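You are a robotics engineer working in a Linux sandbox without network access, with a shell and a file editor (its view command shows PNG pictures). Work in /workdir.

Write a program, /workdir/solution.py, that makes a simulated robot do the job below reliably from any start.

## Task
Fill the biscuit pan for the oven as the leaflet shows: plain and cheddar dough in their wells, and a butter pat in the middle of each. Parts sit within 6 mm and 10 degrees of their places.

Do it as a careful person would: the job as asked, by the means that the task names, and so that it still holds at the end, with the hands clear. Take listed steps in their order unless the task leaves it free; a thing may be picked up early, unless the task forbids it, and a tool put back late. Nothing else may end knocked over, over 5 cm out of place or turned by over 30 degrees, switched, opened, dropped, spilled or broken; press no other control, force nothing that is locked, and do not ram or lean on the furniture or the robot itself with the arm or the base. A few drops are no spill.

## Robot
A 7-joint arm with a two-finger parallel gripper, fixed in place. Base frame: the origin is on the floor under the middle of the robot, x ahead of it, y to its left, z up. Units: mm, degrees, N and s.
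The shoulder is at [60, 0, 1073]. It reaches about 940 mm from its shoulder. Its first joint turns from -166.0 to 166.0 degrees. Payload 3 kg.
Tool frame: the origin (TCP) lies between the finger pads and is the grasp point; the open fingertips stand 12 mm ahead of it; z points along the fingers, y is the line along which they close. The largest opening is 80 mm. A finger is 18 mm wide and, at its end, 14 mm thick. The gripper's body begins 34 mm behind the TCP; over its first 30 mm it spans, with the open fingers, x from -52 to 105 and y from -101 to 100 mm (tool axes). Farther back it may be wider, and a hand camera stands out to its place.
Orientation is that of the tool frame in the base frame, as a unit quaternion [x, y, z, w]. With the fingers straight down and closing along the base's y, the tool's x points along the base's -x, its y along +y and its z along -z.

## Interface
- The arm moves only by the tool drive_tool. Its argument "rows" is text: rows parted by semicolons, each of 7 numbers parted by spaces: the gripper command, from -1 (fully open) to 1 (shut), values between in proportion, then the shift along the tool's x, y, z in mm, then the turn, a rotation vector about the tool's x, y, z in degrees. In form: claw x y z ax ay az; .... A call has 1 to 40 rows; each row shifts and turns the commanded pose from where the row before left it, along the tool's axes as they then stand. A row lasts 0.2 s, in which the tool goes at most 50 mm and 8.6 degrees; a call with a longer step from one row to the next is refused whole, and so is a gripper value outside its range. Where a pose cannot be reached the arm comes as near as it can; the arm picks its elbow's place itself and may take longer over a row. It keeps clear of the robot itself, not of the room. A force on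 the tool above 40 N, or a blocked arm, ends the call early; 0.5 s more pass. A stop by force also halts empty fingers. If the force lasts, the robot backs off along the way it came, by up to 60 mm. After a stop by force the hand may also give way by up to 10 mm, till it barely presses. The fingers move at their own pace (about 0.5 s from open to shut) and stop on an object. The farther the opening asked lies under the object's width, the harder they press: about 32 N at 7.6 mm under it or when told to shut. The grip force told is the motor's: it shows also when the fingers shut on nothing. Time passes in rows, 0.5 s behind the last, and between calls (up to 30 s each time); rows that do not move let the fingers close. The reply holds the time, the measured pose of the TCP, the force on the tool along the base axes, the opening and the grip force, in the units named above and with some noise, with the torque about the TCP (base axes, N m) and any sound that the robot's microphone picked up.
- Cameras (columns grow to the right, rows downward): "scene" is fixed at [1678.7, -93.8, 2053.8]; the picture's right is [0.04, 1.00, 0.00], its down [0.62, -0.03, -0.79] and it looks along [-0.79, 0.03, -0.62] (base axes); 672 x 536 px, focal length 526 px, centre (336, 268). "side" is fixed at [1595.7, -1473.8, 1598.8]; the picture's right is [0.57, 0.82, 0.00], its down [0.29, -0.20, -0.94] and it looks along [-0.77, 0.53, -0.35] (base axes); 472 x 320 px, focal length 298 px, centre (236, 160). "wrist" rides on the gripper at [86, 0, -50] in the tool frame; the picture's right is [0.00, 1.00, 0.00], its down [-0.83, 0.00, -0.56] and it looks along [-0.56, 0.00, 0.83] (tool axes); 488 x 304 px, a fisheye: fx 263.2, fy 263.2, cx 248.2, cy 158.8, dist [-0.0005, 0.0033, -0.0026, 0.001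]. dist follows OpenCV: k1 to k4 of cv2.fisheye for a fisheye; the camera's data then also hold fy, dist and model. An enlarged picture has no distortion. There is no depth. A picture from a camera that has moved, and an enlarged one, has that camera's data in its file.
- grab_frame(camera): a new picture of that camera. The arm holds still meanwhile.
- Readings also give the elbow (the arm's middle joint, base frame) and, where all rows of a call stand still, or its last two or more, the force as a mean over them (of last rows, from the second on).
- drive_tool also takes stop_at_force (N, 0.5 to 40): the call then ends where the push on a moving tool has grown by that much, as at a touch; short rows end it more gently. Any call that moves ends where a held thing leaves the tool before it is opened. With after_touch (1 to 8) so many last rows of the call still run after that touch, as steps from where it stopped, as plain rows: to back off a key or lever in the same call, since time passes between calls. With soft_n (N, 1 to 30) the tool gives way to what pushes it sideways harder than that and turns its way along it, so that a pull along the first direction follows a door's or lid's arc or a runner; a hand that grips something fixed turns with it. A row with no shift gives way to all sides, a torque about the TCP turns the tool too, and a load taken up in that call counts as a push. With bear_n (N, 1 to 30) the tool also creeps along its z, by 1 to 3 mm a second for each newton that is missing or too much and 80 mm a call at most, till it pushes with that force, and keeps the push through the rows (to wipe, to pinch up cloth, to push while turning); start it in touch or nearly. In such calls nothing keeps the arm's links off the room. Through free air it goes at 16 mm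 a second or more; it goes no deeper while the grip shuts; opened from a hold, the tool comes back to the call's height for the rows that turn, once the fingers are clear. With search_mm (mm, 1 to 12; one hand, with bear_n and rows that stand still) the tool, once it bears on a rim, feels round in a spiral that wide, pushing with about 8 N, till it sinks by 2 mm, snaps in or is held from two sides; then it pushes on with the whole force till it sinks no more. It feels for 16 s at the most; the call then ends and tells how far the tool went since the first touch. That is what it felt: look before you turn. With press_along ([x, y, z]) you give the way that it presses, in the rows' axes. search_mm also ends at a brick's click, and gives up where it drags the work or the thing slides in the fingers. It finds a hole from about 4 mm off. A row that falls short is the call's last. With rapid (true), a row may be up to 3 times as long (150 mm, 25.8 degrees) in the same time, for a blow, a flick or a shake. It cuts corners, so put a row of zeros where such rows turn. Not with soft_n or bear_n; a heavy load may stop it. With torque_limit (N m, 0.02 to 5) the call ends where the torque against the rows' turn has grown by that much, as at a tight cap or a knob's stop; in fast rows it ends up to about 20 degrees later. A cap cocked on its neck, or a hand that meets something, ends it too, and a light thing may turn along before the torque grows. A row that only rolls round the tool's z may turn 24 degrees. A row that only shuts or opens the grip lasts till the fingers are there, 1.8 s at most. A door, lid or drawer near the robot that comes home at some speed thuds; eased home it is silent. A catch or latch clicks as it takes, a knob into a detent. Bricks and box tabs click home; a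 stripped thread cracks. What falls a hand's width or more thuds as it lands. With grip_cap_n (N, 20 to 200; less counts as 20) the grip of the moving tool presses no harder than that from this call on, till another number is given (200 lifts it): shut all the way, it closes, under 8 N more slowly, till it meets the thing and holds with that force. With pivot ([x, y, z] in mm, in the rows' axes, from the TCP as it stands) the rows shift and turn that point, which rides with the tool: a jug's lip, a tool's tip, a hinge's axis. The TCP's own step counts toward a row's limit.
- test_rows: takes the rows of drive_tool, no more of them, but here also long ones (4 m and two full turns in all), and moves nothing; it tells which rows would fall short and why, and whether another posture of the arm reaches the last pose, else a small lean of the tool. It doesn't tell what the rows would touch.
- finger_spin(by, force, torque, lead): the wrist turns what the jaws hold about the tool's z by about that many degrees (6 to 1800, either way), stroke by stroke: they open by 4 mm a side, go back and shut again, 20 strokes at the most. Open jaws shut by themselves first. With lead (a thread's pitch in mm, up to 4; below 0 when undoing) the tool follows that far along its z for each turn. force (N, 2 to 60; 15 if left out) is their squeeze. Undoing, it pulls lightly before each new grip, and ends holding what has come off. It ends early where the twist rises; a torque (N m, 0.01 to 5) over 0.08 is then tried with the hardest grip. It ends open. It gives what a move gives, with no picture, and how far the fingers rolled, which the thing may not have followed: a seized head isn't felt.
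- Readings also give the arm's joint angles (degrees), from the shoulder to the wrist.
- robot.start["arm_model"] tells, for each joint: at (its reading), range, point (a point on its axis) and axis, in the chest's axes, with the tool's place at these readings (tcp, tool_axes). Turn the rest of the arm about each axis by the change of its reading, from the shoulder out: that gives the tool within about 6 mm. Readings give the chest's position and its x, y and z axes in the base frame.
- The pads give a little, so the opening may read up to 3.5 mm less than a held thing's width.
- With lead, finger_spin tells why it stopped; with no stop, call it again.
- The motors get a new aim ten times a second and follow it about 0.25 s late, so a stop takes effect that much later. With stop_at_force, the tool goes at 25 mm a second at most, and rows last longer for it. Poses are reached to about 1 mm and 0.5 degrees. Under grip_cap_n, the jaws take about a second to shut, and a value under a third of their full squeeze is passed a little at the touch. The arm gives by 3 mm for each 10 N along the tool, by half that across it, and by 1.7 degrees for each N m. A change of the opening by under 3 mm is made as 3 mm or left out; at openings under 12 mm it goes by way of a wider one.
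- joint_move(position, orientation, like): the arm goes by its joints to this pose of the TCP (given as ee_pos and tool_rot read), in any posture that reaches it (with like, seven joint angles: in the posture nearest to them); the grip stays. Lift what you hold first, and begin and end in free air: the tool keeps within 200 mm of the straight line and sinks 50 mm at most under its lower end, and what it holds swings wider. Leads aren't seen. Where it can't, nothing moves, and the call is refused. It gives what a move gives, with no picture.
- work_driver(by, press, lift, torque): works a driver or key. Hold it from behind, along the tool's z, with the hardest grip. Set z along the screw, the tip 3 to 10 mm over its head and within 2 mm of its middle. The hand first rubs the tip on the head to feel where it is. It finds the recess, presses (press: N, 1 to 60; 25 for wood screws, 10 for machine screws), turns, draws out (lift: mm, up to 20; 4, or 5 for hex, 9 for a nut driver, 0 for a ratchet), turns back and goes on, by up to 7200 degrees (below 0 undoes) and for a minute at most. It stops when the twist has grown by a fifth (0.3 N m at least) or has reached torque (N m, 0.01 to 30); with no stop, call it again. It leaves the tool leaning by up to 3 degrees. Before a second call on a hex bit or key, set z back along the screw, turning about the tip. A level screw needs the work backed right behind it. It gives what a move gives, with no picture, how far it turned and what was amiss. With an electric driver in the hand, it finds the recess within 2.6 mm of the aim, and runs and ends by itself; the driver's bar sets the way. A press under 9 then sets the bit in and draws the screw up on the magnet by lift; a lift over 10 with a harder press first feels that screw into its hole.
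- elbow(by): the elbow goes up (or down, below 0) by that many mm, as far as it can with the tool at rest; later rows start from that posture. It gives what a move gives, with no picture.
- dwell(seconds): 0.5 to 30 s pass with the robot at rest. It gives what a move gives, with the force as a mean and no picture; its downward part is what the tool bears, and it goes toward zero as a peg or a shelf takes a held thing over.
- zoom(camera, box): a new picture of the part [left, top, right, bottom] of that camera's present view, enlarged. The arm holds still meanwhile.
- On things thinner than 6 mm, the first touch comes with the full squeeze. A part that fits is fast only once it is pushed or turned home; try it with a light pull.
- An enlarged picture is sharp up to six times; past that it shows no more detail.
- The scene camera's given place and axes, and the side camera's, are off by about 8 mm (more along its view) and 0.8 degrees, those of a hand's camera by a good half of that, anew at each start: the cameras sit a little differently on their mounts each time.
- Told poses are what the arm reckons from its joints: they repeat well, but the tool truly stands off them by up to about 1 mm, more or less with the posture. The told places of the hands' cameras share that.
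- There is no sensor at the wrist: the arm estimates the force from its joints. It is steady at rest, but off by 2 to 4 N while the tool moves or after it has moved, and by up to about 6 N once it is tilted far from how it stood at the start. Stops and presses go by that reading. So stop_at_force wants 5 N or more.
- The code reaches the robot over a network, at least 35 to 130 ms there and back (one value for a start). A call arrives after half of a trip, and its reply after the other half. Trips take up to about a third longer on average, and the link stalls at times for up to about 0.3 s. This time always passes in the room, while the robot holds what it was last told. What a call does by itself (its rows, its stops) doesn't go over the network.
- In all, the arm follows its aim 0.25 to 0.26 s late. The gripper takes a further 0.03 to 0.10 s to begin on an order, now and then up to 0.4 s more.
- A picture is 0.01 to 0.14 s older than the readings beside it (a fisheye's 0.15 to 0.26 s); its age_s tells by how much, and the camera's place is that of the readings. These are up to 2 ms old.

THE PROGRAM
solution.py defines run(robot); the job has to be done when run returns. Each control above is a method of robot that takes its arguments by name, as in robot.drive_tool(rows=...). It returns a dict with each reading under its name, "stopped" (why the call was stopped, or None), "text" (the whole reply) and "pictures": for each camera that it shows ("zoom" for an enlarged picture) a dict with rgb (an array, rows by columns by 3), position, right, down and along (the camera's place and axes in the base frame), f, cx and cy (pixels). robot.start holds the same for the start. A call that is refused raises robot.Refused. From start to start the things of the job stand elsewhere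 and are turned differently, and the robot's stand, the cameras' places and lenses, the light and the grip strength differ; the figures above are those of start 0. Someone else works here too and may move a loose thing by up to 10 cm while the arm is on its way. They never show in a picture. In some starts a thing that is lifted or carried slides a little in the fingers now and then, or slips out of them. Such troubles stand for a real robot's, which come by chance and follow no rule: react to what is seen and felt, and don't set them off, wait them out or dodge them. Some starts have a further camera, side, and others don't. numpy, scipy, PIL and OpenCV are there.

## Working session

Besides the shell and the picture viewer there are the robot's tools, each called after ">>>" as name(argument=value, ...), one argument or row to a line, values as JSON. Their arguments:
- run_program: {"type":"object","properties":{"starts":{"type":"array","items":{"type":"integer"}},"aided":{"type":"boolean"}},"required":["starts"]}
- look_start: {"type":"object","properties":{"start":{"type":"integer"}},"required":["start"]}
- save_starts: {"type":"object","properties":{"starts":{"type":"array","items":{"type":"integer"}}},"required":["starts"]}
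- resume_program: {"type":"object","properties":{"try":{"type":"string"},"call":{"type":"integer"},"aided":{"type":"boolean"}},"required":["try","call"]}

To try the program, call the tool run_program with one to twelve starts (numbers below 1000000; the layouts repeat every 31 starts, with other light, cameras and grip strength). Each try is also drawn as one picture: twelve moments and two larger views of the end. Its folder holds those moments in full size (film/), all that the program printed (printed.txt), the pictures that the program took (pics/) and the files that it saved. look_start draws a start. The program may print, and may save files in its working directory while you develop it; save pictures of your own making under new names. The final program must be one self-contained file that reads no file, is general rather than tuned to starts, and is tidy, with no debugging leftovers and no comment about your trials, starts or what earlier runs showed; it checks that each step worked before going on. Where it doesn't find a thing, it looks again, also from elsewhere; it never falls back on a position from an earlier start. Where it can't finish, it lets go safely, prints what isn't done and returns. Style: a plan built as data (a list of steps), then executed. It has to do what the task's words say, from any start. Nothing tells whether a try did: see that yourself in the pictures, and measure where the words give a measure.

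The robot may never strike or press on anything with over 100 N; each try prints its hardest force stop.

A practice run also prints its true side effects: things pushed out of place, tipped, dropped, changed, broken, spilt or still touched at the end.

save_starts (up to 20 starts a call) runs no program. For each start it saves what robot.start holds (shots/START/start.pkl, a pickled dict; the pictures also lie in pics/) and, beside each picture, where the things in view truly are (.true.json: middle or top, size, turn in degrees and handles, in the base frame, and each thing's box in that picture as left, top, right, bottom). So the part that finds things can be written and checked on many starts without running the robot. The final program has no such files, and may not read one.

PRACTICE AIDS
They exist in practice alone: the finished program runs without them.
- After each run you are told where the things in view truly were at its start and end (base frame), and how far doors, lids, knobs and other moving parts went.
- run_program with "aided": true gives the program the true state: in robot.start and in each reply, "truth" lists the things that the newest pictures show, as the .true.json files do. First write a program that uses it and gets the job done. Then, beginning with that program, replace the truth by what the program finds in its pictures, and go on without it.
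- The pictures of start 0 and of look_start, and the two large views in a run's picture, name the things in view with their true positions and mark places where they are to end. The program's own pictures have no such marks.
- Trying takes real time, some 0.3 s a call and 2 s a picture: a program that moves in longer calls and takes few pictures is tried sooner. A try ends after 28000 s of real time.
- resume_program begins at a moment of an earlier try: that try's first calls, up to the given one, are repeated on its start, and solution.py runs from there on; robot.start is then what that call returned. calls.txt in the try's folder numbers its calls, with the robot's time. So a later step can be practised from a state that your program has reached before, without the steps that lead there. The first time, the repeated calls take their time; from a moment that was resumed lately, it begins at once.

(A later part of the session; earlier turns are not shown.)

```bash
cd /workdir && ls && wc -l src/* && cat src/a_base.py src/b_view.py src/c_fit.py
```

```text
dbg
mk.sh
pics
runs
shots
solution.py
src
start0
tmp
   82 src/a_base.py
  126 src/b_view.py
  165 src/c_fit.py
  103 src/d_shapes.py
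  254 src/e_scene.py
  152 src/f_arm.py
   95 src/g_grasp.py
  287 src/h_job.py
 1264 total
"""Fill the biscuit pan: plain dough, then cheddar dough, then a butter pat on each.

Lengths are in mm, angles in degrees; a pose is a 4 x 4 matrix in the robot's base frame.
"""
from collections import Counter
from contextlib import suppress
from dataclasses import dataclass, field
from itertools import product

import cv2
import numpy as np
from scipy import ndimage
from scipy.spatial.transform import Rotation

# ---------------------------------------------------------------- the workplace

TABLE = 740.0
PAN_RADIUS, PAN_HEIGHT, PAN_FLOOR = 106.0, 17.0, 5.0
PAN_OUTLINE = 16.0  # height of the bevelled rim, the outline on its far side
PAN_BELLY = (105.5, 7.0)  # radius and height of the outline on its near side
WELL_RADIUS, WELL_PITCH = 31.5, 68.0
# The pan's frame lies on the table under the middle well, with x along the handle.
HANDLE = np.array([[108.0, 15.3], [132.0, 11.3], [183.0, 14.3]])  # (x, half width)
HANDLE_TIP = 195.0
BOARD = 7.5  # thickness of the pastry board and the butter slab
# The leaflet's frame lies in the middle of its lower edge, with x the way that it leans back.
LEAFLET_WIDTH, LEAFLET_DEPTH, LEAFLET_HEIGHT = 420.0, 193.0, 265.0

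# ---------------------------------------------------------------- poses


def pose(position=(0, 0, 0), turn=(0, 0, 0)):
    """The pose at a position, turned by a rotation vector."""
    matrix = np.eye(4)
    matrix[:3, :3] = cv2.Rodrigues(np.radians(np.asarray(turn, float)))[0]
    matrix[:3, 3] = position
    return matrix


def apply(matrix, points):
    return np.asarray(points, float) @ matrix[:3, :3].T + matrix[:3, 3]


def inverse(matrix):
    return np.linalg.inv(matrix)


def shifted(matrix, by):
    return pose(by) @ matrix


def turn_of(matrix):
    return Rotation.from_matrix(matrix[:3, :3]).as_rotvec(degrees=True)


def tilt_of(matrix):
    return np.degrees(np.arccos(np.clip(matrix[2, 2], -1, 1)))


def bearing(vector):
    return np.degrees(np.arctan2(vector[..., 1], vector[..., 0]))


def direction(angle):
    """Level unit vector(s) with that bearing."""
    angle = np.radians(angle)
    return np.stack([np.cos(angle), np.sin(angle), 0 * angle], -1)


def wrap(angle, period=360):
    return (angle + period / 2) % period - period / 2


def norm(vectors):
    return np.linalg.norm(vectors, axis=-1)


def apart(first, second):
    """Level distance between two poses."""
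    return norm(first[:2, 3] - second[:2, 3])


# ---------------------------------------------------------------- pictures

# What the hand hides from its camera, as boxes in the tool frame: (low corner, high corner).
# A finger's y is counted from its pad.
FINGER = [((-9.3, 0, -6), (9.3, 14.5, 12)), ((-10.5, 4, -15), (10.5, 21, -6)),
          ((-10.5, 8, -36), (10.5, 27, -15))]
BODY = [((-20, -101, -112), (20, 101, -34)), ((-52, -18, -84), (-20, 18, -45)),
        ((70, -22, -84), (111, 22, -47)), ((-45, -45, -160), (45, 45, -108))]
# From the logarithms of red, green and blue to lightness, redness and paleness.
COLOUR = np.array([[0.5, 1.0, -0.15], [0.5, -1.2, -1.15], [0.0, 0.2, 1.0]], np.float32)
# Mean and spread of each material's colour, counted from that of the table top.
TINTS = {"plain": ((0.46, -0.111, 0.11), (0.25, 0.02, 0.09)),
         "cheddar": ((0.31, 0.045, -0.52), (0.25, 0.055, 0.23)),
         "butter": ((0.41, -0.192, -0.26), (0.3, 0.025, 0.14)),
         "wood": ((0.05, -0.012, -0.03), (0.35, 0.025, 0.11))}
OTHER_TINTS = 0.5  # density of all other colours, on the scale of those above


def corners(box):
    return np.array(list(product(*zip(*box))), float)


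class View:
    """A picture with its camera; `camera` has x to the right, y down and z along the view."""

    def __init__(self, picture, tool=None, opening=0.0):
        self.picture = picture
        self.told = np.eye(4)
        self.told[:3] = np.column_stack([picture[k] for k in ("right", "down", "along", "position")])
        self.camera = self.told
        self.tool, self.opening = tool, opening
        self.rgb = cv2.GaussianBlur(picture["rgb"].astype(np.float32), (0, 0), 0.7)
        self.colour = np.log(self.rgb + 6) @ COLOUR
        self.open = np.ones(self.rgb.shape[:2], np.uint8)
        self.materials = {}

    def correct(self, mount):
        """Take the camera's true seat on the hand into account, and mask out the fingers."""
        self.camera = self.told @ mount
        self.open[:] = 1
        for box, side in product(FINGER, (-1, 1)):
            points = (corners(box) + [0, self.opening / 2, 0]) * [1, side, 1]
            self.blank(self.open, apply(self.tool, points), 3.0)
        return self

    def blank(self, image, points, margin):
        """Clear the part of an image that a body with these corners covers."""
        outward = points - points.mean(0)
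        pixels = self.project(points + margin * outward / norm(outward)[:, None])
        cv2.fillConvexPoly(image, cv2.convexHull(np.clip(pixels, -5000, 5000).astype(np.int32)), 0)

    def classify(self, wood):
        """Work out for each pixel how likely it shows each material."""
        colour = cv2.GaussianBlur(self.colour, (0, 0), max(0.6, self.picture["f"] / 350)) - wood
        density = {name: np.exp(-0.5 * norm((colour - mean) / spread) ** 2) / np.prod(spread) / 16
                   for name, (mean, spread) in TINTS.items()}
        total = sum(density.values()) + OTHER_TINTS
        self.materials = {name: (value / total).astype(np.float32) for name, value in density.items()}
        return self

    @property
    def eye(self):
        return self.camera[:3, 3]

    def project(self, points, camera=None):
        camera = self.camera if camera is None else camera
        local = (np.asarray(points, float) - camera[:3, 3]) @ camera[:3, :3]
        across, depth = local[..., :2], local[..., 2:]
        if self.picture.get("model") == "fisheye":
            radius = norm(across)[..., None] + 1e-9
            angle = np.minimum(np.arctan2(radius, depth), 1.4)
            bend = np.polyval([*self.picture["dist"][::-1], 1], angle ** 2)
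            flat = across * angle * bend / radius
        else:
            flat = across / np.maximum(depth, 1e-3)
        return flat * self.picture["f"] + [self.picture["cx"] - 0.5, self.picture["cy"] - 0.5]

    def sample(self, image, pixels, blank=np.nan):
        """The image's values at these pixels; blank outside it and behind the fingers."""
        grid = np.clip(pixels, -9999, 9999).astype(np.float32).reshape(len(pixels), -1, 2)
        values = cv2.remap(image, grid, None, cv2.INTER_LINEAR, borderMode=cv2.BORDER_REPLICATE)
        values[cv2.remap(self.open, grid, None, cv2.INTER_NEAREST) == 0] = blank
        return values.reshape(pixels.shape[:-1] + image.shape[2:])

    def at(self, points, image=None):
        return self.sample(self.colour if image is None else image, self.project(points))

    def pixels_per_mm(self, point):
        return self.picture["f"] / norm(point - self.eye)


def grid(middle, half, step, height):
    """Points of a level square, rows along y and columns along x."""
    ticks = np.arange(-half, half + step / 2, step)
    x, y = np.meshgrid(middle[0] + ticks, middle[1] + ticks)
    return np.dstack([x, y, np.full_like(x, height)])


def ring(inner, outer):
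    """A filter kernel that averages over a ring (radii in cells)."""
    ticks = np.arange(-int(outer), int(outer) + 1)
    radius = np.hypot(*np.meshgrid(ticks, ticks))
    inside = ((radius >= inner) & (radius <= outer)).astype(np.float32)
    return inside / inside.sum()


def average(image, kernel, least=0.5):
    """Filter an image with gaps; blank where less than that share of the kernel is filled."""
    share = cv2.filter2D(np.isfinite(image).astype(np.float32), -1, kernel, borderType=0)
    total = cv2.filter2D(np.nan_to_num(image).astype(np.float32), -1, kernel, borderType=0)
    return np.where(share >= least, total / np.maximum(share, 1e-6), np.nan)


def mean_of(stack, least=1):
    """The mean along the first axis, where at least so many values are there."""
    count = np.isfinite(stack).sum(0)
    return np.where(count >= least, np.nansum(stack, 0) / np.maximum(count, 1), np.nan)


def peaks(score, spacing, least):
    """Cells of the local maxima, best first."""
    score = np.nan_to_num(score, nan=-9.0)
    found = np.argwhere((score == ndimage.maximum_filter(score, spacing)) & (score >= least))
    return sorted(map(tuple, found), key=lambda cell: -score[cell])


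# ---------------------------------------------------------------- fitting shapes to edges


def circle(radius, height, count, middle=(0, 0, 0)):
    """Points, tangents and outward normals of a level circle."""
    angles = (np.arange(count) + 0.5) * 360 / count
    outward = direction(angles)
    return radius * outward + [0, 0, height] + middle, direction(angles + 90), outward


def faces(eye, points, normals):
    """Cosine between the normals and the way to the eye."""
    way = eye - points
    return (way * normals).sum(-1) / norm(way)


class Pan:
    """Outline of the pan, to be found as a step from dark to light."""

    def edges(self, eye):
        points, tangents, outward = circle(PAN_RADIUS, PAN_OUTLINE, 150)
        belly, facing = circle(*PAN_BELLY, 150)[0], faces(eye, points, outward)
        points = np.where(facing[:, None] > 0.1, belly, points)
        keep = (points[:, 0] < PAN_RADIUS - 4) & ((facing < 0.03) | (facing > 0.1))
        x = np.linspace(114, 180, 16)
        for side in (-1, 1):
            edge = np.column_stack([x, side * np.interp(x, *HANDLE.T), 0 * x + PAN_OUTLINE])
            points = np.vstack([points, edge])
            tangents = np.vstack([tangents, np.tile([-side, 0, 0], (len(x), 1))])
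            keep = np.append(keep, faces(eye, edge, np.array([0, side, 0])) < 0.03)
        return points[keep], tangents[keep]

    def contrast(self, step):
        return step[..., 0]

    def distance(self, points):
        level, height = points[..., :2], points[..., 2]
        disc = box_distance(np.stack([norm(level) - PAN_RADIUS, height - PAN_HEIGHT], -1))
        well = norm(level[..., None, :] - WELLS[:, :2]).min(-1)
        hollow = box_distance(np.stack([well - WELL_RADIUS, PAN_FLOOR - height], -1))
        handle = box_distance(abs(points - [HANDLE_TIP - 48, 0, 0]) - [48, HANDLE[0, 1], PAN_HEIGHT])
        return np.minimum(np.maximum(disc, -hollow), handle)


PAN = Pan()
WELLS = np.vstack([np.zeros(3), WELL_PITCH * direction(60.0 * np.arange(6))])  # 1 is next to the handle


@dataclass
class Marks:
    """Where edge points of a shape were found in a view."""
    view: View
    points: np.ndarray
    normals: np.ndarray
    pixels: np.ndarray
    weights: np.ndarray
    scale: float

    def misses(self, where, camera=None):
        """How far, in mm, the shape's edges lie off the marks."""
        shown = self.view.project(apply(where, self.points), camera)
        return ((shown - self.pixels) * self.normals).sum(-1) / self.scale


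def mark_edges(view, shape, where, reach, hidden=None):
    """Look for each edge point of the shape within `reach` mm of where it should show."""
    points, tangents = shape.edges(apply(inverse(where), view.eye))
    placed = apply(where, points)
    pixels = view.project(placed)
    along = view.project(apply(where, points + 0.1 * tangents)) - pixels
    along /= norm(along)[:, None] + 1e-9
    normals = along[:, ::-1] * [-1, 1]
    scale = view.pixels_per_mm(where[:3, 3])
    step = max(0.5, 0.15 * scale)
    margin = 5
    count = int(max(reach * scale, 1.5) / step) + margin
    offsets = np.arange(-count, count + 1) * step
    strips = (pixels[:, None, None] + offsets[:, None, None] * normals[:, None, None]
              + 2 * step * np.arange(-2, 3)[:, None] * along[:, None, None])
    profiles = view.sample(view.rgb, strips).mean(2) + 6
    profiles /= profiles.mean(1, keepdims=True)
    change = ndimage.gaussian_filter1d(profiles, 1.3, axis=1, order=1, truncate=3) @ COLOUR
    strength = shape.contrast(change * 5)[:, margin - 1:1 - margin]
    offsets = offsets[margin - 1:1 - margin]
    seen = np.isfinite(strength).all(1)
    if hidden is not None:
        seen &= ~hidden(view, placed)
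    strength = strength[seen]
    before, middle, after = strength[:, :-2], strength[:, 1:-1], strength[:, 2:]
    ridge = np.where((middle >= before) & (middle > after), middle, 0)
    best = (np.minimum(ridge, 0.5 + 0.1 * ridge) * (1 - 0.4 * (offsets[1:-1] / offsets[-1]) ** 2)).argmax(1)
    rows = np.arange(len(best))
    before, middle, after = before[rows, best], middle[rows, best], after[rows, best]
    between = np.clip((after - before) / (2 * np.maximum(2 * middle - before - after, 1e-6)), -1, 1)
    found = pixels[seen] + (offsets[1:-1][best] + between * step)[:, None] * normals[seen]
    weights = np.clip((ridge[rows, best] - 0.04) / 0.1, 0, 1)
    return Marks(view, points[seen], normals[seen], found, weights, scale)


def solve(misses, weights, spread, start, tolerance):
    """Robust Gauss-Newton steps on `misses`; `spread` is how far each unknown may plausibly go."""
    x = np.array(start, float)
    for _ in range(4):
        now = misses(x)
        slope = np.column_stack([(misses(x + 0.01 * unit) - now) / 0.01 for unit in np.eye(len(x))])
        trust = weights / (1 + (now / tolerance) ** 2) ** 2
        prior = 1 / np.square(spread)
        x -= np.linalg.solve(slope.T @ (slope * trust[:, None]) + np.diag(prior),
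                             slope.T @ (trust * now) + prior * x)
    return x


def support(marks, where, tolerance):
    """The share of the visible edge points that were found where they belong."""
    hits = np.concatenate([(abs(m.misses(where)) < max(tolerance, 0.8 / m.scale)) * m.weights for m in marks])
    return hits.mean() if len(hits) >= 12 else 0.0


def calibrate(views, pan):
    """Fit the pan's place together with the seat of the hand camera; returns both and the support."""
    def unpack(x):
        return pan @ pose([*x[:2], 0], [0, 0, x[2]]), pose(x[3:6], x[6:])

    x = np.zeros(9)
    for reach in (14, 8, 4, 2, 2):
        where, mount = unpack(x)
        marks = [mark_edges(view.correct(mount), PAN, where, reach) for view in views]

        def misses(x):
            where, mount = unpack(x)
            return np.concatenate([m.misses(where, m.view.told @ mount) for m in marks])

        weights = np.concatenate([m.weights for m in marks])
        x = solve(misses, weights, [50, 50, 20, 4, 4, 6, 0.5, 0.5, 0.5], x, reach / 2)
    where, mount = unpack(x)
    for view in views:
        view.correct(mount)
    return where, mount, support(marks, where, 1.2)


def spot_pan(view, middle, half):
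    """Search a square of the table for a dark disc with a handle; returns (score, pose)."""
    step, angles = 5.0, np.arange(0, 360, 2.0)
    points = grid(middle, half, step, TABLE + PAN_HEIGHT)
    light = view.at(points)[..., 0]
    # Light things no wider than a dough round are wiped out, so that a filled pan is dark too.
    wiped = ndimage.grey_opening(np.nan_to_num(light, nan=9.0), footprint=ring(0, 36 / step) > 0) + 0 * light
    inside = average(wiped, ring(0, 96 / step))
    contrast = average(light, ring(116 / step, 135 / step), 0.4) - inside
    spokes = np.arange(40)[:, None] * direction(angles).T[1::-1, None]
    best = (0.0, None)
    for cell in peaks(contrast, 15, 0.4)[:6]:
        rays, wiped_rays = (ndimage.map_coordinates(image, np.reshape(cell, (2, 1, 1)) + spokes, order=1, cval=np.nan)
                            for image in (light, wiped))
        limit = inside[cell] + 0.55 * contrast[cell]
        dark = rays < limit
        rim = ((wiped_rays[16:19] < limit).all(0) & (rays[24] > limit)).mean()
        handle = ndimage.uniform_filter1d(dark[25:37].mean(0), 5, mode="wrap")
        handle -= ndimage.uniform_filter1d(dark[25:37].mean(0), 21, mode="wrap")
        score = rim * min(1.0, handle.max() / 0.45)
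        if score > best[0]:
            best = (score, pose([*points[cell][:2], TABLE], [0, 0, angles[handle.argmax()]]))
    return best
```

```bash
cd /workdir && cat src/d_shapes.py src/e_scene.py
```

```text
FIXED = 0.001  # the spread of what a fit may not change


def box_distance(offsets):
    """Signed distance to a box, from how far a point lies beyond each pair of its faces."""
    return norm(np.maximum(offsets, 0)) + np.minimum(offsets.max(-1), 0)


class Food:
    """A piece's outline, to be found as any change of colour."""

    def contrast(self, step):
        return norm(step * [1.0, 4.0, 1.5])


class Round(Food):
    """A dough round, in its own frame: the origin in its middle and z along its axis."""
    width, height = 54.0, 28.0
    spin = FIXED  # how far a fit may turn it about its axis

    def edges(self, eye):
        """The rim of the domed top, which shows higher on its far side, and the near part of the foot."""
        top, tangents, outward = circle(26.2, 10.8, 64)
        foot, wall = circle(25.9, -11.5, 64)[0], faces(eye, top, outward)
        top[:, 2] -= np.clip(wall / 0.2, -1, 1)
        return np.vstack([top, foot[wall > 0.15]]), np.vstack([tangents, tangents[wall > 0.15]])

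    def hull(self):
        return np.vstack([circle(self.width / 2, side * self.height / 2, 24)[0] for side in (-1, 1)])

    def face(self):
        return np.vstack([circle(radius, 11, 16)[0] for radius in (19, 23)])

    def distance(self, points):
        return box_distance(np.stack([norm(points[..., :2]) - self.width / 2,
                                      abs(points[..., 2]) - self.height / 2], -1))


class Pat(Food):
    """A butter pat, in its own frame: the origin in its middle and z across its thickness."""
    width, height = 24.0, 13.0
    spin = 15.0
    half = np.array([width, width, height]) / 2

    def edges(self, eye):
        points, tangents = [], []
        axes = np.eye(3)
        for axis, first, second in product(range(3), (-1, 1), (-1, 1)):
            normals = [first * axes[axis - 1], second * axes[axis - 2]]
            middle = sum(normals) * (self.half - 0.38)  # the edges are rounded
            low, high = sorted(faces(eye, middle, normal) for normal in normals)
            if high > 0.15 and not 0 < low < 0.1 or high > 0 > low and axis == 2:
                reach = self.half[axis] - 2.5
                line = middle + np.arange(-reach, reach + 0.1, 1.9)[:, None] * axes[axis]
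                points.append(line)
                tangents.append(np.tile(axes[axis], (len(line), 1)))
        return np.vstack(points), np.vstack(tangents)

    def hull(self):
        return corners((-self.half, self.half))

    def face(self):
        return grid((0, 0), 8, 4, self.height / 2).reshape(-1, 3)

    def distance(self, points):
        return box_distance(abs(points) - self.half)


class Leaflet:
    """The leaflet with its stand, as a wedge."""

    def distance(self, points):
        x, y, z = np.moveaxis(points, -1, 0)
        sheet = (z * LEAFLET_DEPTH - x * LEAFLET_HEIGHT) / np.hypot(LEAFLET_DEPTH, LEAFLET_HEIGHT)
        return box_distance(np.stack([np.maximum(sheet, z - LEAFLET_HEIGHT), abs(y) - LEAFLET_WIDTH / 2,
                                      x - LEAFLET_DEPTH], -1))


ROUND, PAT, LEAFLET = Round(), Pat(), Leaflet()
SHAPES = {"plain": ROUND, "cheddar": ROUND, "butter": PAT}


def fit(shape, where, views, spread, reaches, hidden=None, axes=np.eye(4)):
    """Move a shape onto its edges in the views; returns its pose and the support.

    `spread` tells how far it may plausibly shift along and turn about the given axes.
    """
    frame = axes.copy()
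    frame[:3, 3] = where[:3, 3]
    inside = inverse(frame) @ where

    def moved(x):
        return frame @ pose(x[:3], x[3:]) @ inside

    x = np.zeros(6)
    for reach in reaches:
        marks = [mark_edges(view, shape, moved(x), reach, hidden) for view in views]
        weights = np.concatenate([m.weights * min(1.0, m.scale / 2) for m in marks])
        x = solve(lambda x: np.concatenate([m.misses(moved(x)) for m in marks]),
                  weights, spread, x, max(reach / 2, 0.8))
    return moved(x), support(marks, moved(x), 1.0)


# ---------------------------------------------------------------- what lies on the table


@dataclass(frozen=True)
class Step:
    """Put a piece of this kind into that well."""
    kind: str
    well: int

    def __str__(self):
        return f"{self.kind} for well {self.well}"


@dataclass(eq=False)
class Piece:
    kind: str
    pose: np.ndarray
    views: list = field(default_factory=list)  # the views that show it where it lies now

    @property
    def shape(self):
        return SHAPES[self.kind]

    @property
    def middle(self):
        return self.pose[:3, 3]

    def hull(self):
        return apply(self.pose, self.shape.hull())

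    def distance(self, points):
        return self.shape.distance(apply(inverse(self.pose), points))


def layers(views, points, material, within=480):
    """For each view, how likely it shows a material at these points; blank where it is too far."""
    return np.array([np.where(norm(points - view.eye) < within, view.at(points, view.materials[material]), np.nan)
                     for view in views])


def tint(views, kind, where):
    """The share of a piece's top that has the colour of its kind; blank where no view shows it."""
    return mean_of(layers(views, apply(where, SHAPES[kind].face()), kind).ravel(), 16)


def showing(views, kind, where):
    """The nearest of the views that have that place in sight."""
    views = [view for view in views if np.isfinite(tint([view], kind, where))]
    return sorted(views, key=lambda view: -view.pixels_per_mm(where[:3, 3]))[:5]


def wood_colour(views, pan):
    """The colour of the table round the pan, by which the light's cast is taken out."""
    points = apply(pan, np.vstack([circle(radius, 0, 90)[0] for radius in (120, 128)]))
    return np.nanmedian(np.vstack([view.at(points) for view in views]), 0)


class Scene:
    """What the pictures have shown: the pan, the leaflet, the food and any other clutter."""

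    def __init__(self):
        self.pan = self.leaflet = self.clutter = None
        self.pieces = []
        self.vacant = {ROUND: [], PAT: []}  # flat spots from which a piece has been taken

    # ---- places in the pan

    def occupant(self, shape, well):
        """The piece of that shape in or over the well, if any."""
        middle = self.pan @ pose(WELLS[well])
        return next((piece for piece in self.pieces if piece.shape is shape and apart(piece.pose, middle) < 20), None)

    def seat(self, step):
        """Where the step's piece belongs: a pat lies midway between the middles of its well and its dough."""
        seat = self.pan @ pose(WELLS[step.well] + [0, 0, PAN_FLOOR + ROUND.height / 2])
        if SHAPES[step.kind] is PAT:
            dough = self.occupant(ROUND, step.well)
            offset = (dough.middle - seat[:3, 3]) / 2 if dough else np.zeros(3)
            seat = shifted(seat, [*offset[:2], (ROUND.height + PAT.height) / 2])
        return seat

    def is_done(self, step):
        piece = self.occupant(SHAPES[step.kind], step.well)
        if piece is None or piece.kind != step.kind:
            return False
        miss = inverse(self.seat(step)) @ piece.pose
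        square = piece.shape is ROUND or abs(wrap(bearing(miss[:, 0]), 90)) < 6.5
        return norm(miss[:2, 3]) < (5 if piece.shape is ROUND else 3.8) and abs(miss[2, 3]) < 3.5 \
            and tilt_of(miss) < 7 and square

    # ---- room for the hand

    def food_clearance(self, points, ignore):
        """Distance from the points to the nearest other piece, as far as that is near."""
        nearest = np.full(points.shape[:-1], np.inf)
        for piece in self.pieces:
            if piece is not ignore:
                near = norm(points - piece.middle) < piece.shape.width
                nearest[near] = np.minimum(nearest[near], piece.distance(points[near]))
        return nearest

    def pan_clearance(self, points):
        return PAN.distance(apply(inverse(self.pan), points))

    def leaflet_clearance(self, points):
        if self.leaflet is None:
            return np.full(points.shape[:-1], np.inf)
        return LEAFLET.distance(apply(inverse(self.leaflet), points))

    def cluttered(self, points):
        """How likely the points lie inside something that is neither food nor the pan."""
        origin, steps, cells = self.clutter
        return ndimage.map_coordinates(cells, np.moveaxis((points - origin) / steps, -1, 0)[::-1], order=1)

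    def strangers(self, view, points):
        """How much food shows at these points that is none of the known pieces."""
        food = sum(view.materials[kind] for kind in SHAPES)
        for piece in self.pieces:
            view.blank(food, piece.hull(), 4.0)
        return mean_of(view.at(points, food))

    # ---- measuring pieces

    def hiding(self, subject):
        """A test for which points the other things hide from a view."""
        def hidden(view, points):
            way = view.eye - points
            rays = points + np.array([2, 4, 7, 11, 16, 22, 30, 40, 52])[:, None, None] * way / norm(way)[:, None]
            covered = self.food_clearance(rays, subject) < 0.3
            return (covered if subject is None else covered | (self.pan_clearance(rays) < 0)).any(0)
        return hidden

    def floors(self, where):
        """Heights on which a piece may rest at that place."""
        if apart(where, self.pan) < PAN_RADIUS:
            return TABLE + np.array([PAN_FLOOR, PAN_HEIGHT, PAN_FLOOR + ROUND.height])
        return TABLE + np.array([0, BOARD])

    def measure(self, piece, start, views):
        """Fit the piece to the views, lying flat or, where that fits clearly better, tilted.

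        Returns its pose and the support.
        """
        shape, hidden = piece.shape, self.hiding(piece)
        free = fit(shape, start, views, [5, 5, 4, 10, 10, shape.spin], (6, 3, 2, 1.5), hidden)
        top, spin = apply(free[0], [0, 0, shape.height / 2]), pose(turn=[0, 0, bearing(free[0][:, 0])])
        flat = max((fit(shape, pose([*top[:2], floor + shape.height / 2]) @ spin, views,
                        [5, 5, FIXED, FIXED, FIXED, shape.spin], (5, 2.5, 1.5), hidden)
                    for floor in self.floors(free[0])), key=lambda result: result[1])
        if flat[1] > max(0.88, free[1] - 0.03):
            return flat
        tilted = [fit(shape, pose(top, 18 * direction(angle)) @ spin @ pose([0, 0, -shape.height / 2]), views,
                      [5, 5, 4, 10, 10, shape.spin], (4, 3, 2, 1.5), hidden) for angle in np.arange(0, 360, 60.0)]
        best = max([free] + [result for result in tilted if apart(result[0], free[0]) < 12],
                   key=lambda result: result[1])
        return flat if flat[1] > best[1] - (0.12 if tilt_of(best[0]) < 6 else 0.04) else best

    def confirm(self, piece, views, least):
        """Bring a piece up to date with new views; tells whether they show it about where it was."""
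        views = showing(views, piece.kind, piece.pose)
        if not views:
            return False
        where, share = self.measure(piece, piece.pose, views)
        if not (share > least and tint(views, piece.kind, where) > 0.45):
            return False
        if piece.views and norm(where[:3, 3] - piece.middle) < 3:
            views = showing(views + piece.views, piece.kind, where)
            where = self.measure(piece, where, views)[0]
        piece.pose, piece.views = where, views
        return True

    def candidates(self, kind, views):
        """Places that have the colour and size of that kind, best first."""
        shape = SHAPES[kind]
        step, middle = 2.5, apply(self.pan, [60, -40, 0])
        inner, outer = (ring(4, 9), ring(13, 16)) if shape is ROUND else (ring(0, 3.6), ring(8, 10))
        tops = TABLE + shape.height + np.array([-2, 6, 17, 31])
        scores = []
        for top in tops:
            points = grid(middle, 460, step, top)
            share = mean_of(layers(views, points, kind), 2)
            score = average(share, inner, 0.7) - 0.6 * np.nan_to_num(average(share, outer))
            score[self.leaflet_clearance(points) < 5] = 0
            if top > tops[1]:
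                score[norm(points - self.pan[:3, 3]) > PAN_RADIUS + 40] = 0
            scores.append(np.nan_to_num(score))
        for cell in peaks(np.max(scores, 0), 9, 0.3)[:16]:
            top = tops[np.argmax([score[cell] for score in scores])]
            yield np.array([*points[cell][:2], top - shape.height / 2])

    def discover(self, kind, views, wanted):
        """Add so many of the pieces of that kind that the views show and that aren't known yet."""
        shape, found = SHAPES[kind], {}
        for middle in self.candidates(kind, views):
            piece = Piece(kind, pose(middle), showing(views, kind, pose(middle)))
            if not piece.views or any(other.shape is shape and norm(other.middle - middle) < 0.7 * shape.width
                                      for other in [*self.pieces, *found]):
                continue
            if shape is PAT:
                tries = [fit(PAT, pose(middle, [0, 0, turn]), piece.views, [4, 4, 3, 2, 2, 15], (4, 2.5, 1.5))
                         for turn in (0, 30, 60)]
                piece.pose = max(tries, key=lambda result: result[1])[0]
            piece.pose, share = self.measure(piece, piece.pose, piece.views)
            colour = tint(piece.views, kind, piece.pose)
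            if share > 0.45 and colour > 0.5:
                found[piece] = share + colour
        self.pieces += sorted(found, key=found.get, reverse=True)[:wanted]

    # ---- looking over the whole table

    def find_leaflet(self, views):
        """Find the leaflet by its lower edge, which crosses the table beyond the handle."""
        step, half = 3.0, LEAFLET_WIDTH / 2
        points = grid(apply(self.pan, [300, -50, 0]), 480, step, TABLE)
        paper = np.nan_to_num(1 - mean_of(layers(views, points, "wood", 700)), nan=0.5)
        probes = [(x, y, np.sign(x)) for x in (-16, -5, 5, 16) for y in np.linspace(-half, half, 43)]
        probes += [(x, side * (half + y), -2 * np.sign(y))
                   for x in (3, 8, 13) for side in (-1, 1) for y in (-24, -14, -5, 5, 14, 24)]
        probes, weights = np.array(probes) * [1, 1, 0], np.array(probes)[:, 2]
        shifts = np.array(list(product(np.arange(220, 380, 4), np.arange(-240, 120, 6), [0])))
        best, self.leaflet = 0.2, None
        for turn in np.arange(-12, 12.1, 1.5):
            cells = (apply(self.pan, apply(pose(turn=[0, 0, turn]), probes) + shifts[:, None]) - points[0, 0]) / step
            scores = ndimage.map_coordinates(paper, [cells[..., 1], cells[..., 0]], order=1) @ weights
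            scores *= 2 / abs(weights).sum()
            if scores.max() > best:
                best, self.leaflet = scores.max(), self.pan @ pose(shifts[scores.argmax()], [0, 0, turn])

    def map_clutter(self, views):
        """Keep the low cells through which no view sees bare wood, other than food and the pan."""
        steps = np.array([4.0, 4.0, 8.0])
        points = np.array([grid(apply(self.pan, [60, -40, 0]), 440, steps[0], TABLE + 2 + steps[2] * level)
                           for level in range(6)])
        wood = np.fmax.reduce(layers(views, points.reshape(-1, *points.shape[2:]), "wood")).reshape(points.shape[:-1])
        cells = np.nan_to_num(1 - wood, nan=0.3)
        cells[(self.food_clearance(points, None) < 6) | (self.pan_clearance(points * [1, 1, 0] + [0, 0, TABLE]) < 8)] = 0
        self.clutter = (points[0, 0, 0], steps, cells)

    def update(self, pan, views, wanted):
        """Take in a fresh set of views; tells whether they show all the pieces wanted."""
        for piece in self.pieces:
            if apart(piece.pose, self.pan) < PAN_RADIUS and norm(pan - self.pan).max() > 3:
                piece.pose, piece.views = pan @ inverse(self.pan) @ piece.pose, []
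        self.pan = pan
        self.find_leaflet(views)
        self.pieces = [piece for piece in self.pieces if self.confirm(piece, views, 0.45)]
        for kind, number in wanted.items():
            missing = number - sum(piece.kind == kind for piece in self.pieces)
            if missing > 0:
                self.discover(kind, views, missing)
        self.map_clutter(views)
        return len(self.pieces) == sum(wanted.values())
```

```bash
cd /workdir && cat src/f_arm.py src/g_grasp.py
```

```text
# ---------------------------------------------------------------- the arm

DOWN = np.diag([-1.0, 1.0, -1.0, 1.0])  # fingers down, the hand camera looking along x
UPPER_ARM, FOREARM, FOREARM_DROP = 326.6, 392.8, 12.1
WRIST_BACK, WRIST_SIDE = 207.0, 88.0  # the wrist's place from the TCP: along and across the tool
RADII = (290.0, 770.0)  # from the shoulder's axis, between which an upright tool moves freely
MID_ROLL, HALF_ROLL = 45.0, 152.0  # of the last joint
CRUISE = TABLE + 60  # nothing that the hand passes over stands this high
FULL_OPENING = 80.0
GRIP_FORCE = 2.8  # enough to carry a piece, and well under what marks it


class Trouble(Exception):
    """Something isn't as expected, and the table has to be looked over again."""


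def box_edges(box, spacing):
    ticks = [np.linspace(low, high, int((high - low) / spacing) + 2) for low, high in zip(*box)]
    points = np.array(list(product(*ticks)))
    return points[((points == box[0]) | (points == box[1])).sum(1) >= 2]


def hand_points(opening):
    """Points on the fingers and the gripper's body, in the tool frame."""
    finger = np.vstack([box_edges(box, 7) for box in FINGER]) + [0, opening / 2, 0]
    return np.vstack([finger, finger * [1, -1, 1], *(box_edges(box, 22) for box in BODY)])


def carried(tools, points):
    """The points at each of several poses."""
    return points @ tools[:, :3, :3].transpose(0, 2, 1) + tools[:, None, :3, 3]


def yaw_of(tool):
    return np.degrees(np.arctan2(-tool[..., 1, 0] - tool[..., 0, 1], tool[..., 1, 1] - tool[..., 0, 0]))


class Arm:
    """Moves the hand, works its fingers and takes pictures."""

    def __init__(self, robot):
        self.robot, self.state = robot, robot.start
        self.shoulder = np.add(self.state["chest position"], self.state["arm_model"]["point"][1])
        self.opening = FULL_OPENING
        self.lens = View(self.state["pictures"]["wrist"])
        self.seat = inverse(self.tool) @ self.lens.told

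    @property
    def tool(self):
        return pose(self.state["ee_pos"], Rotation.from_quat(self.state["tool_rot"]).as_rotvec(degrees=True))

    def spare_reach(self, tools):
        """How far, roughly in mm, the arm stays from its limits; negative where a pose is out of reach."""
        x, y, z, tcp = np.moveaxis(tools[..., :3, :], -1, 0)
        line = flange = tcp - WRIST_BACK * z - self.shoulder
        for _ in range(4):
            length = norm(line)
            corner = (length ** 2 + FOREARM ** 2 - UPPER_ARM ** 2) / (2 * length * FOREARM)
            pitch = np.arcsin(line[..., 2] / length) - np.arccos(np.clip(corner, -1, 1)) - np.radians(FOREARM_DROP)
            pitch = np.maximum(pitch, np.radians(-52))[..., None]  # where steeper, the elbow can swing out
            forearm = direction(bearing(line)) * np.cos(pitch) + np.sin(pitch) * [0, 0, 1]
            across = forearm - (forearm * z).sum(-1)[..., None] * z
            line = flange - WRIST_SIDE * across / norm(across)[..., None]
        roll = np.degrees(np.arctan2(-(across * y).sum(-1), -(across * x).sum(-1)))
        return np.min([UPPER_ARM + FOREARM - 2.5 - norm(line),
                       (HALF_ROLL - abs(wrap(roll - MID_ROLL))) / 2,
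                       (HALF_ROLL - abs(wrap(yaw_of(tools) - bearing(line) - MID_ROLL))) / 2,
                       np.degrees(np.arcsin(norm(across))) - 14,
                       (across * direction(bearing(line))).sum(-1) * 200,
                       norm((tcp - self.shoulder)[..., :2]) - RADII[0] + 40], 0)

    def unwound_yaw(self, tool):
        """The tool's yaw, counted so that going from one to another keeps within the last joint's range."""
        middle = bearing(tool[..., :3, 3] - self.shoulder) + MID_ROLL
        return middle + wrap(yaw_of(tool) - middle)

    def between(self, start, end, stride):
        """Poses on the straight way from start to end, at most a row apart."""
        def parts(tool):
            yaw = self.unwound_yaw(tool)
            return np.array([*tool[:3, 3], *turn_of(tool @ DOWN @ pose(turn=[0, 0, -yaw])), yaw])

        first, change = parts(start), parts(end) - parts(start)
        count = int(max(norm(change[:3]) / stride, (norm(change[3:6]) + abs(change[6])) / 8)) + 1
        return [pose(p[:3], p[3:6]) @ pose(turn=[0, 0, p[6]]) @ DOWN
                for p in first + change * np.arange(1, count + 1)[:, None] / count]

    def rows(self, path, stride):
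        rows, last = [], self.tool
        for goal in path:
            for tool in self.between(last, goal, stride):
                step, last = inverse(last) @ tool, tool
                rows.append([*step[:3, 3], *turn_of(step)])
        return rows

    def text(self, rows):
        grip = 1 - 2 * self.opening / FULL_OPENING
        return ";".join(" ".join(f"{value:.4f}" for value in (grip, *row)) for row in rows)

    def drive(self, rows, **options):
        self.state = self.robot.drive_tool(rows=self.text(rows), grip_cap_n=20, **options)

    def follow(self, path, stride=42.0, **options):
        """Go through the poses and come to rest at the last."""
        rows = self.rows(path, stride) + [np.zeros(6)] * 2
        for first in range(0, len(rows), 40):
            self.drive(rows[first:first + 40], **options)
            if self.state["stopped"]:
                raise Trouble(self.state["stopped"])
        miss = inverse(path[-1]) @ self.tool
        if norm(miss[:3, 3]) > 3.5 or norm(turn_of(miss)) > 3:
            raise Trouble(f"the arm ends {norm(miss[:3, 3]):.0f} mm and {norm(turn_of(miss)):.0f} degrees off its goal")

    def can_reach(self, goal):
        return "short by" not in self.robot.test_rows(rows=self.text(self.rows([goal], 42.0)))["text"]

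    def open_to(self, opening):
        self.opening = float(np.clip(opening, 0, FULL_OPENING))
        self.drive([np.zeros(6)])

    def grip(self, width):
        """Shut the fingers a millimetre at a time until they just hold a thing of that width.

        They can't make so small a step, so each one is a wider opening and two short closings.
        """
        self.open_to(width + 2.5)
        while self.state["grasp_force"] < GRIP_FORCE:
            if self.state["width"] < width - 5:
                raise Trouble("the fingers found nothing")
            for change in (5.0, -2.6, -2.6):
                self.open_to(self.state["width"] + change)

    def picture(self, point=None, half=0.0):
        """A view from the hand camera: all of it, or enlarged round a point."""
        if point is None:
            picture = self.robot.grab_frame(camera="wrist")["pictures"]["wrist"]
        else:
            camera, limits = self.tool @ self.seat, np.array(self.lens.open.shape[::-1])
            size = min(int(2 * half * self.lens.picture["f"] / norm(point - camera[:3, 3])), limits.min())
            corner = np.clip(self.lens.project(point, camera) - size / 2, 0, limits - size).astype(int)
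            picture = self.robot.zoom(camera="wrist", box=[*corner.tolist(), *(corner + size).tolist()])
            picture = picture["pictures"]["zoom"]
        return View(picture, self.tool, self.state["width"])

    def viewpoint(self, target, heading, distance):
        """The upright tool pose from which the hand camera looks at a point, brought within reach."""
        tool = pose(turn=[0, 0, heading]) @ DOWN
        tool[:3, 3] = target - apply(tool @ self.seat, [0, 0, distance])
        outward = (tool[:3, 3] - self.shoulder) * [1, 1, 0]
        return shifted(tool, outward * (np.clip(norm(outward), *RADII) / norm(outward) - 1))


# ---------------------------------------------------------------- choosing grasps

LEANS = (0, -12, 12, 22, 30, 38, 45, 52)  # about the closing line; the camera rises with it
STRAIGHT_IN = 12  # with more lean than this, a piece is first set down nearer and taken anew
GAPS = (5.5, 3.0)  # between each open finger and the piece
RELEASE_GAP, RELEASE_HEIGHT = 2.5, 2.0


@dataclass
class Grasp:
    hold: np.ndarray  # the tool's pose in the piece's frame
    goal: np.ndarray  # where the piece is to be set down
    cost: float
    opening: float = FULL_OPENING


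def holds(shape):
    """Tool poses in a piece's frame that close along its y, each with its lean and its cost."""
    for lean, offset in product(LEANS, (0, -4, 4, 6) if shape is ROUND else (0,)):
        turn = pose(turn=[0, lean, 0]) @ DOWN
        tip = apply(turn, corners(FINGER[0]))[:, 2].min()
        yield shifted(turn, [offset, 0, -2 - tip]), lean, abs(lean) / 4 + abs(offset) ** 3 / 20


def spins(shape):
    """Turns about a piece's axis that leave it as it is."""
    return np.array([pose(turn=[0, 0, angle]) for angle in range(0, 360, 10 if shape is ROUND else 90)])


def tightness(gap, wanted):
    return np.where(gap > 0, np.maximum(wanted - gap, 0) ** 2, np.inf)


class Planner:
    """Weighs ways to take a piece and to set it down."""

    def __init__(self, arm, scene):
        self.arm, self.scene = arm, scene

    def cost(self, tools, opening, piece, where):
        """How awkward each tool pose is with the piece at that place: infinite where the hand won't fit."""
        cost = tightness(self.arm.spare_reach(tools), 12) / 10
        usable = np.isfinite(cost)
        if not usable.any():
            return cost
        points = carried(tools[usable], hand_points(opening))
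        low = points[..., 2] < CRUISE
        to_food, to_pan, clutter = np.full((3, *low.shape), [[[np.inf]], [[np.inf]], [[0.0]]])
        to_food[low] = self.scene.food_clearance(points[low], piece)
        to_pan[low] = self.scene.pan_clearance(points[low])
        clutter[low] = self.scene.cluttered(points[low])
        floor = max(TABLE, apply(where, piece.shape.hull())[:, 2].min())
        cost[usable] += (tightness(to_food.min(1), 8) + tightness(to_pan.min(1), 5)
                         + tightness(points[..., 2].min(1) - floor, 8) / 4 + 1.5 * np.sort(clutter)[:, -10:].sum(1)
                         + tightness(self.scene.leaflet_clearance(points).min(1) - 5, 45) / 25)
        return cost

    def turning(self, tools):
        """A slight preference for staying as the hand is."""
        return abs(self.arm.unwound_yaw(tools) - self.arm.unwound_yaw(self.arm.tool)) / 40

    def setting(self, piece, hold, goal):
        """The best pose in which to let go of the piece held like that, and its cost."""
        places = shifted(goal, [0, 0, RELEASE_HEIGHT]) @ spins(piece.shape)
        cost = self.cost(places @ hold, piece.shape.width + 2 * RELEASE_GAP, piece, goal)
        cost += tightness(self.scene.food_clearance(apply(places[0], piece.shape.hull()), piece).min(), 2)
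        return places[(cost + self.turning(places @ hold)).argmin()], cost.min()

    def options(self, piece, seat):
        """The holds in which such a piece can be set on its seat or on a vacant spot, cheapest first."""
        def upright(spot):
            return self.setting(piece, next(holds(piece.shape))[0], spot)[1]

        spots = sorted(self.scene.vacant[piece.shape], key=upright)[:2]
        rated = []
        for hold, lean, cost in holds(piece.shape):
            detour = 0 if abs(lean) <= STRAIGHT_IN else 15 + self.setting(piece, next(holds(piece.shape))[0], seat)[1]
            for goal in spots if detour else [seat]:
                rated.append(Grasp(hold, goal, cost + detour + self.setting(piece, hold, goal)[1]))
        return sorted(rated, key=lambda option: option.cost)

    def grasp(self, piece, seat):
        """The best grasp by which to bring the piece to its seat, or None."""
        best = Grasp(None, None, np.inf)
        for option, gap in product(self.options(piece, seat), GAPS):
            base = option.cost + 3 * (GAPS[0] - gap)
            if base < best.cost:
                turned, opening = spins(piece.shape) @ option.hold, piece.shape.width + 2 * gap
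                tools = piece.pose @ turned
                cost = base + self.cost(tools, opening, piece, piece.pose) + self.turning(tools)
                if cost.min() < best.cost:
                    best = Grasp(turned[cost.argmin()], option.goal, cost.min(), opening)
        return best if np.isfinite(best.cost) else None
```

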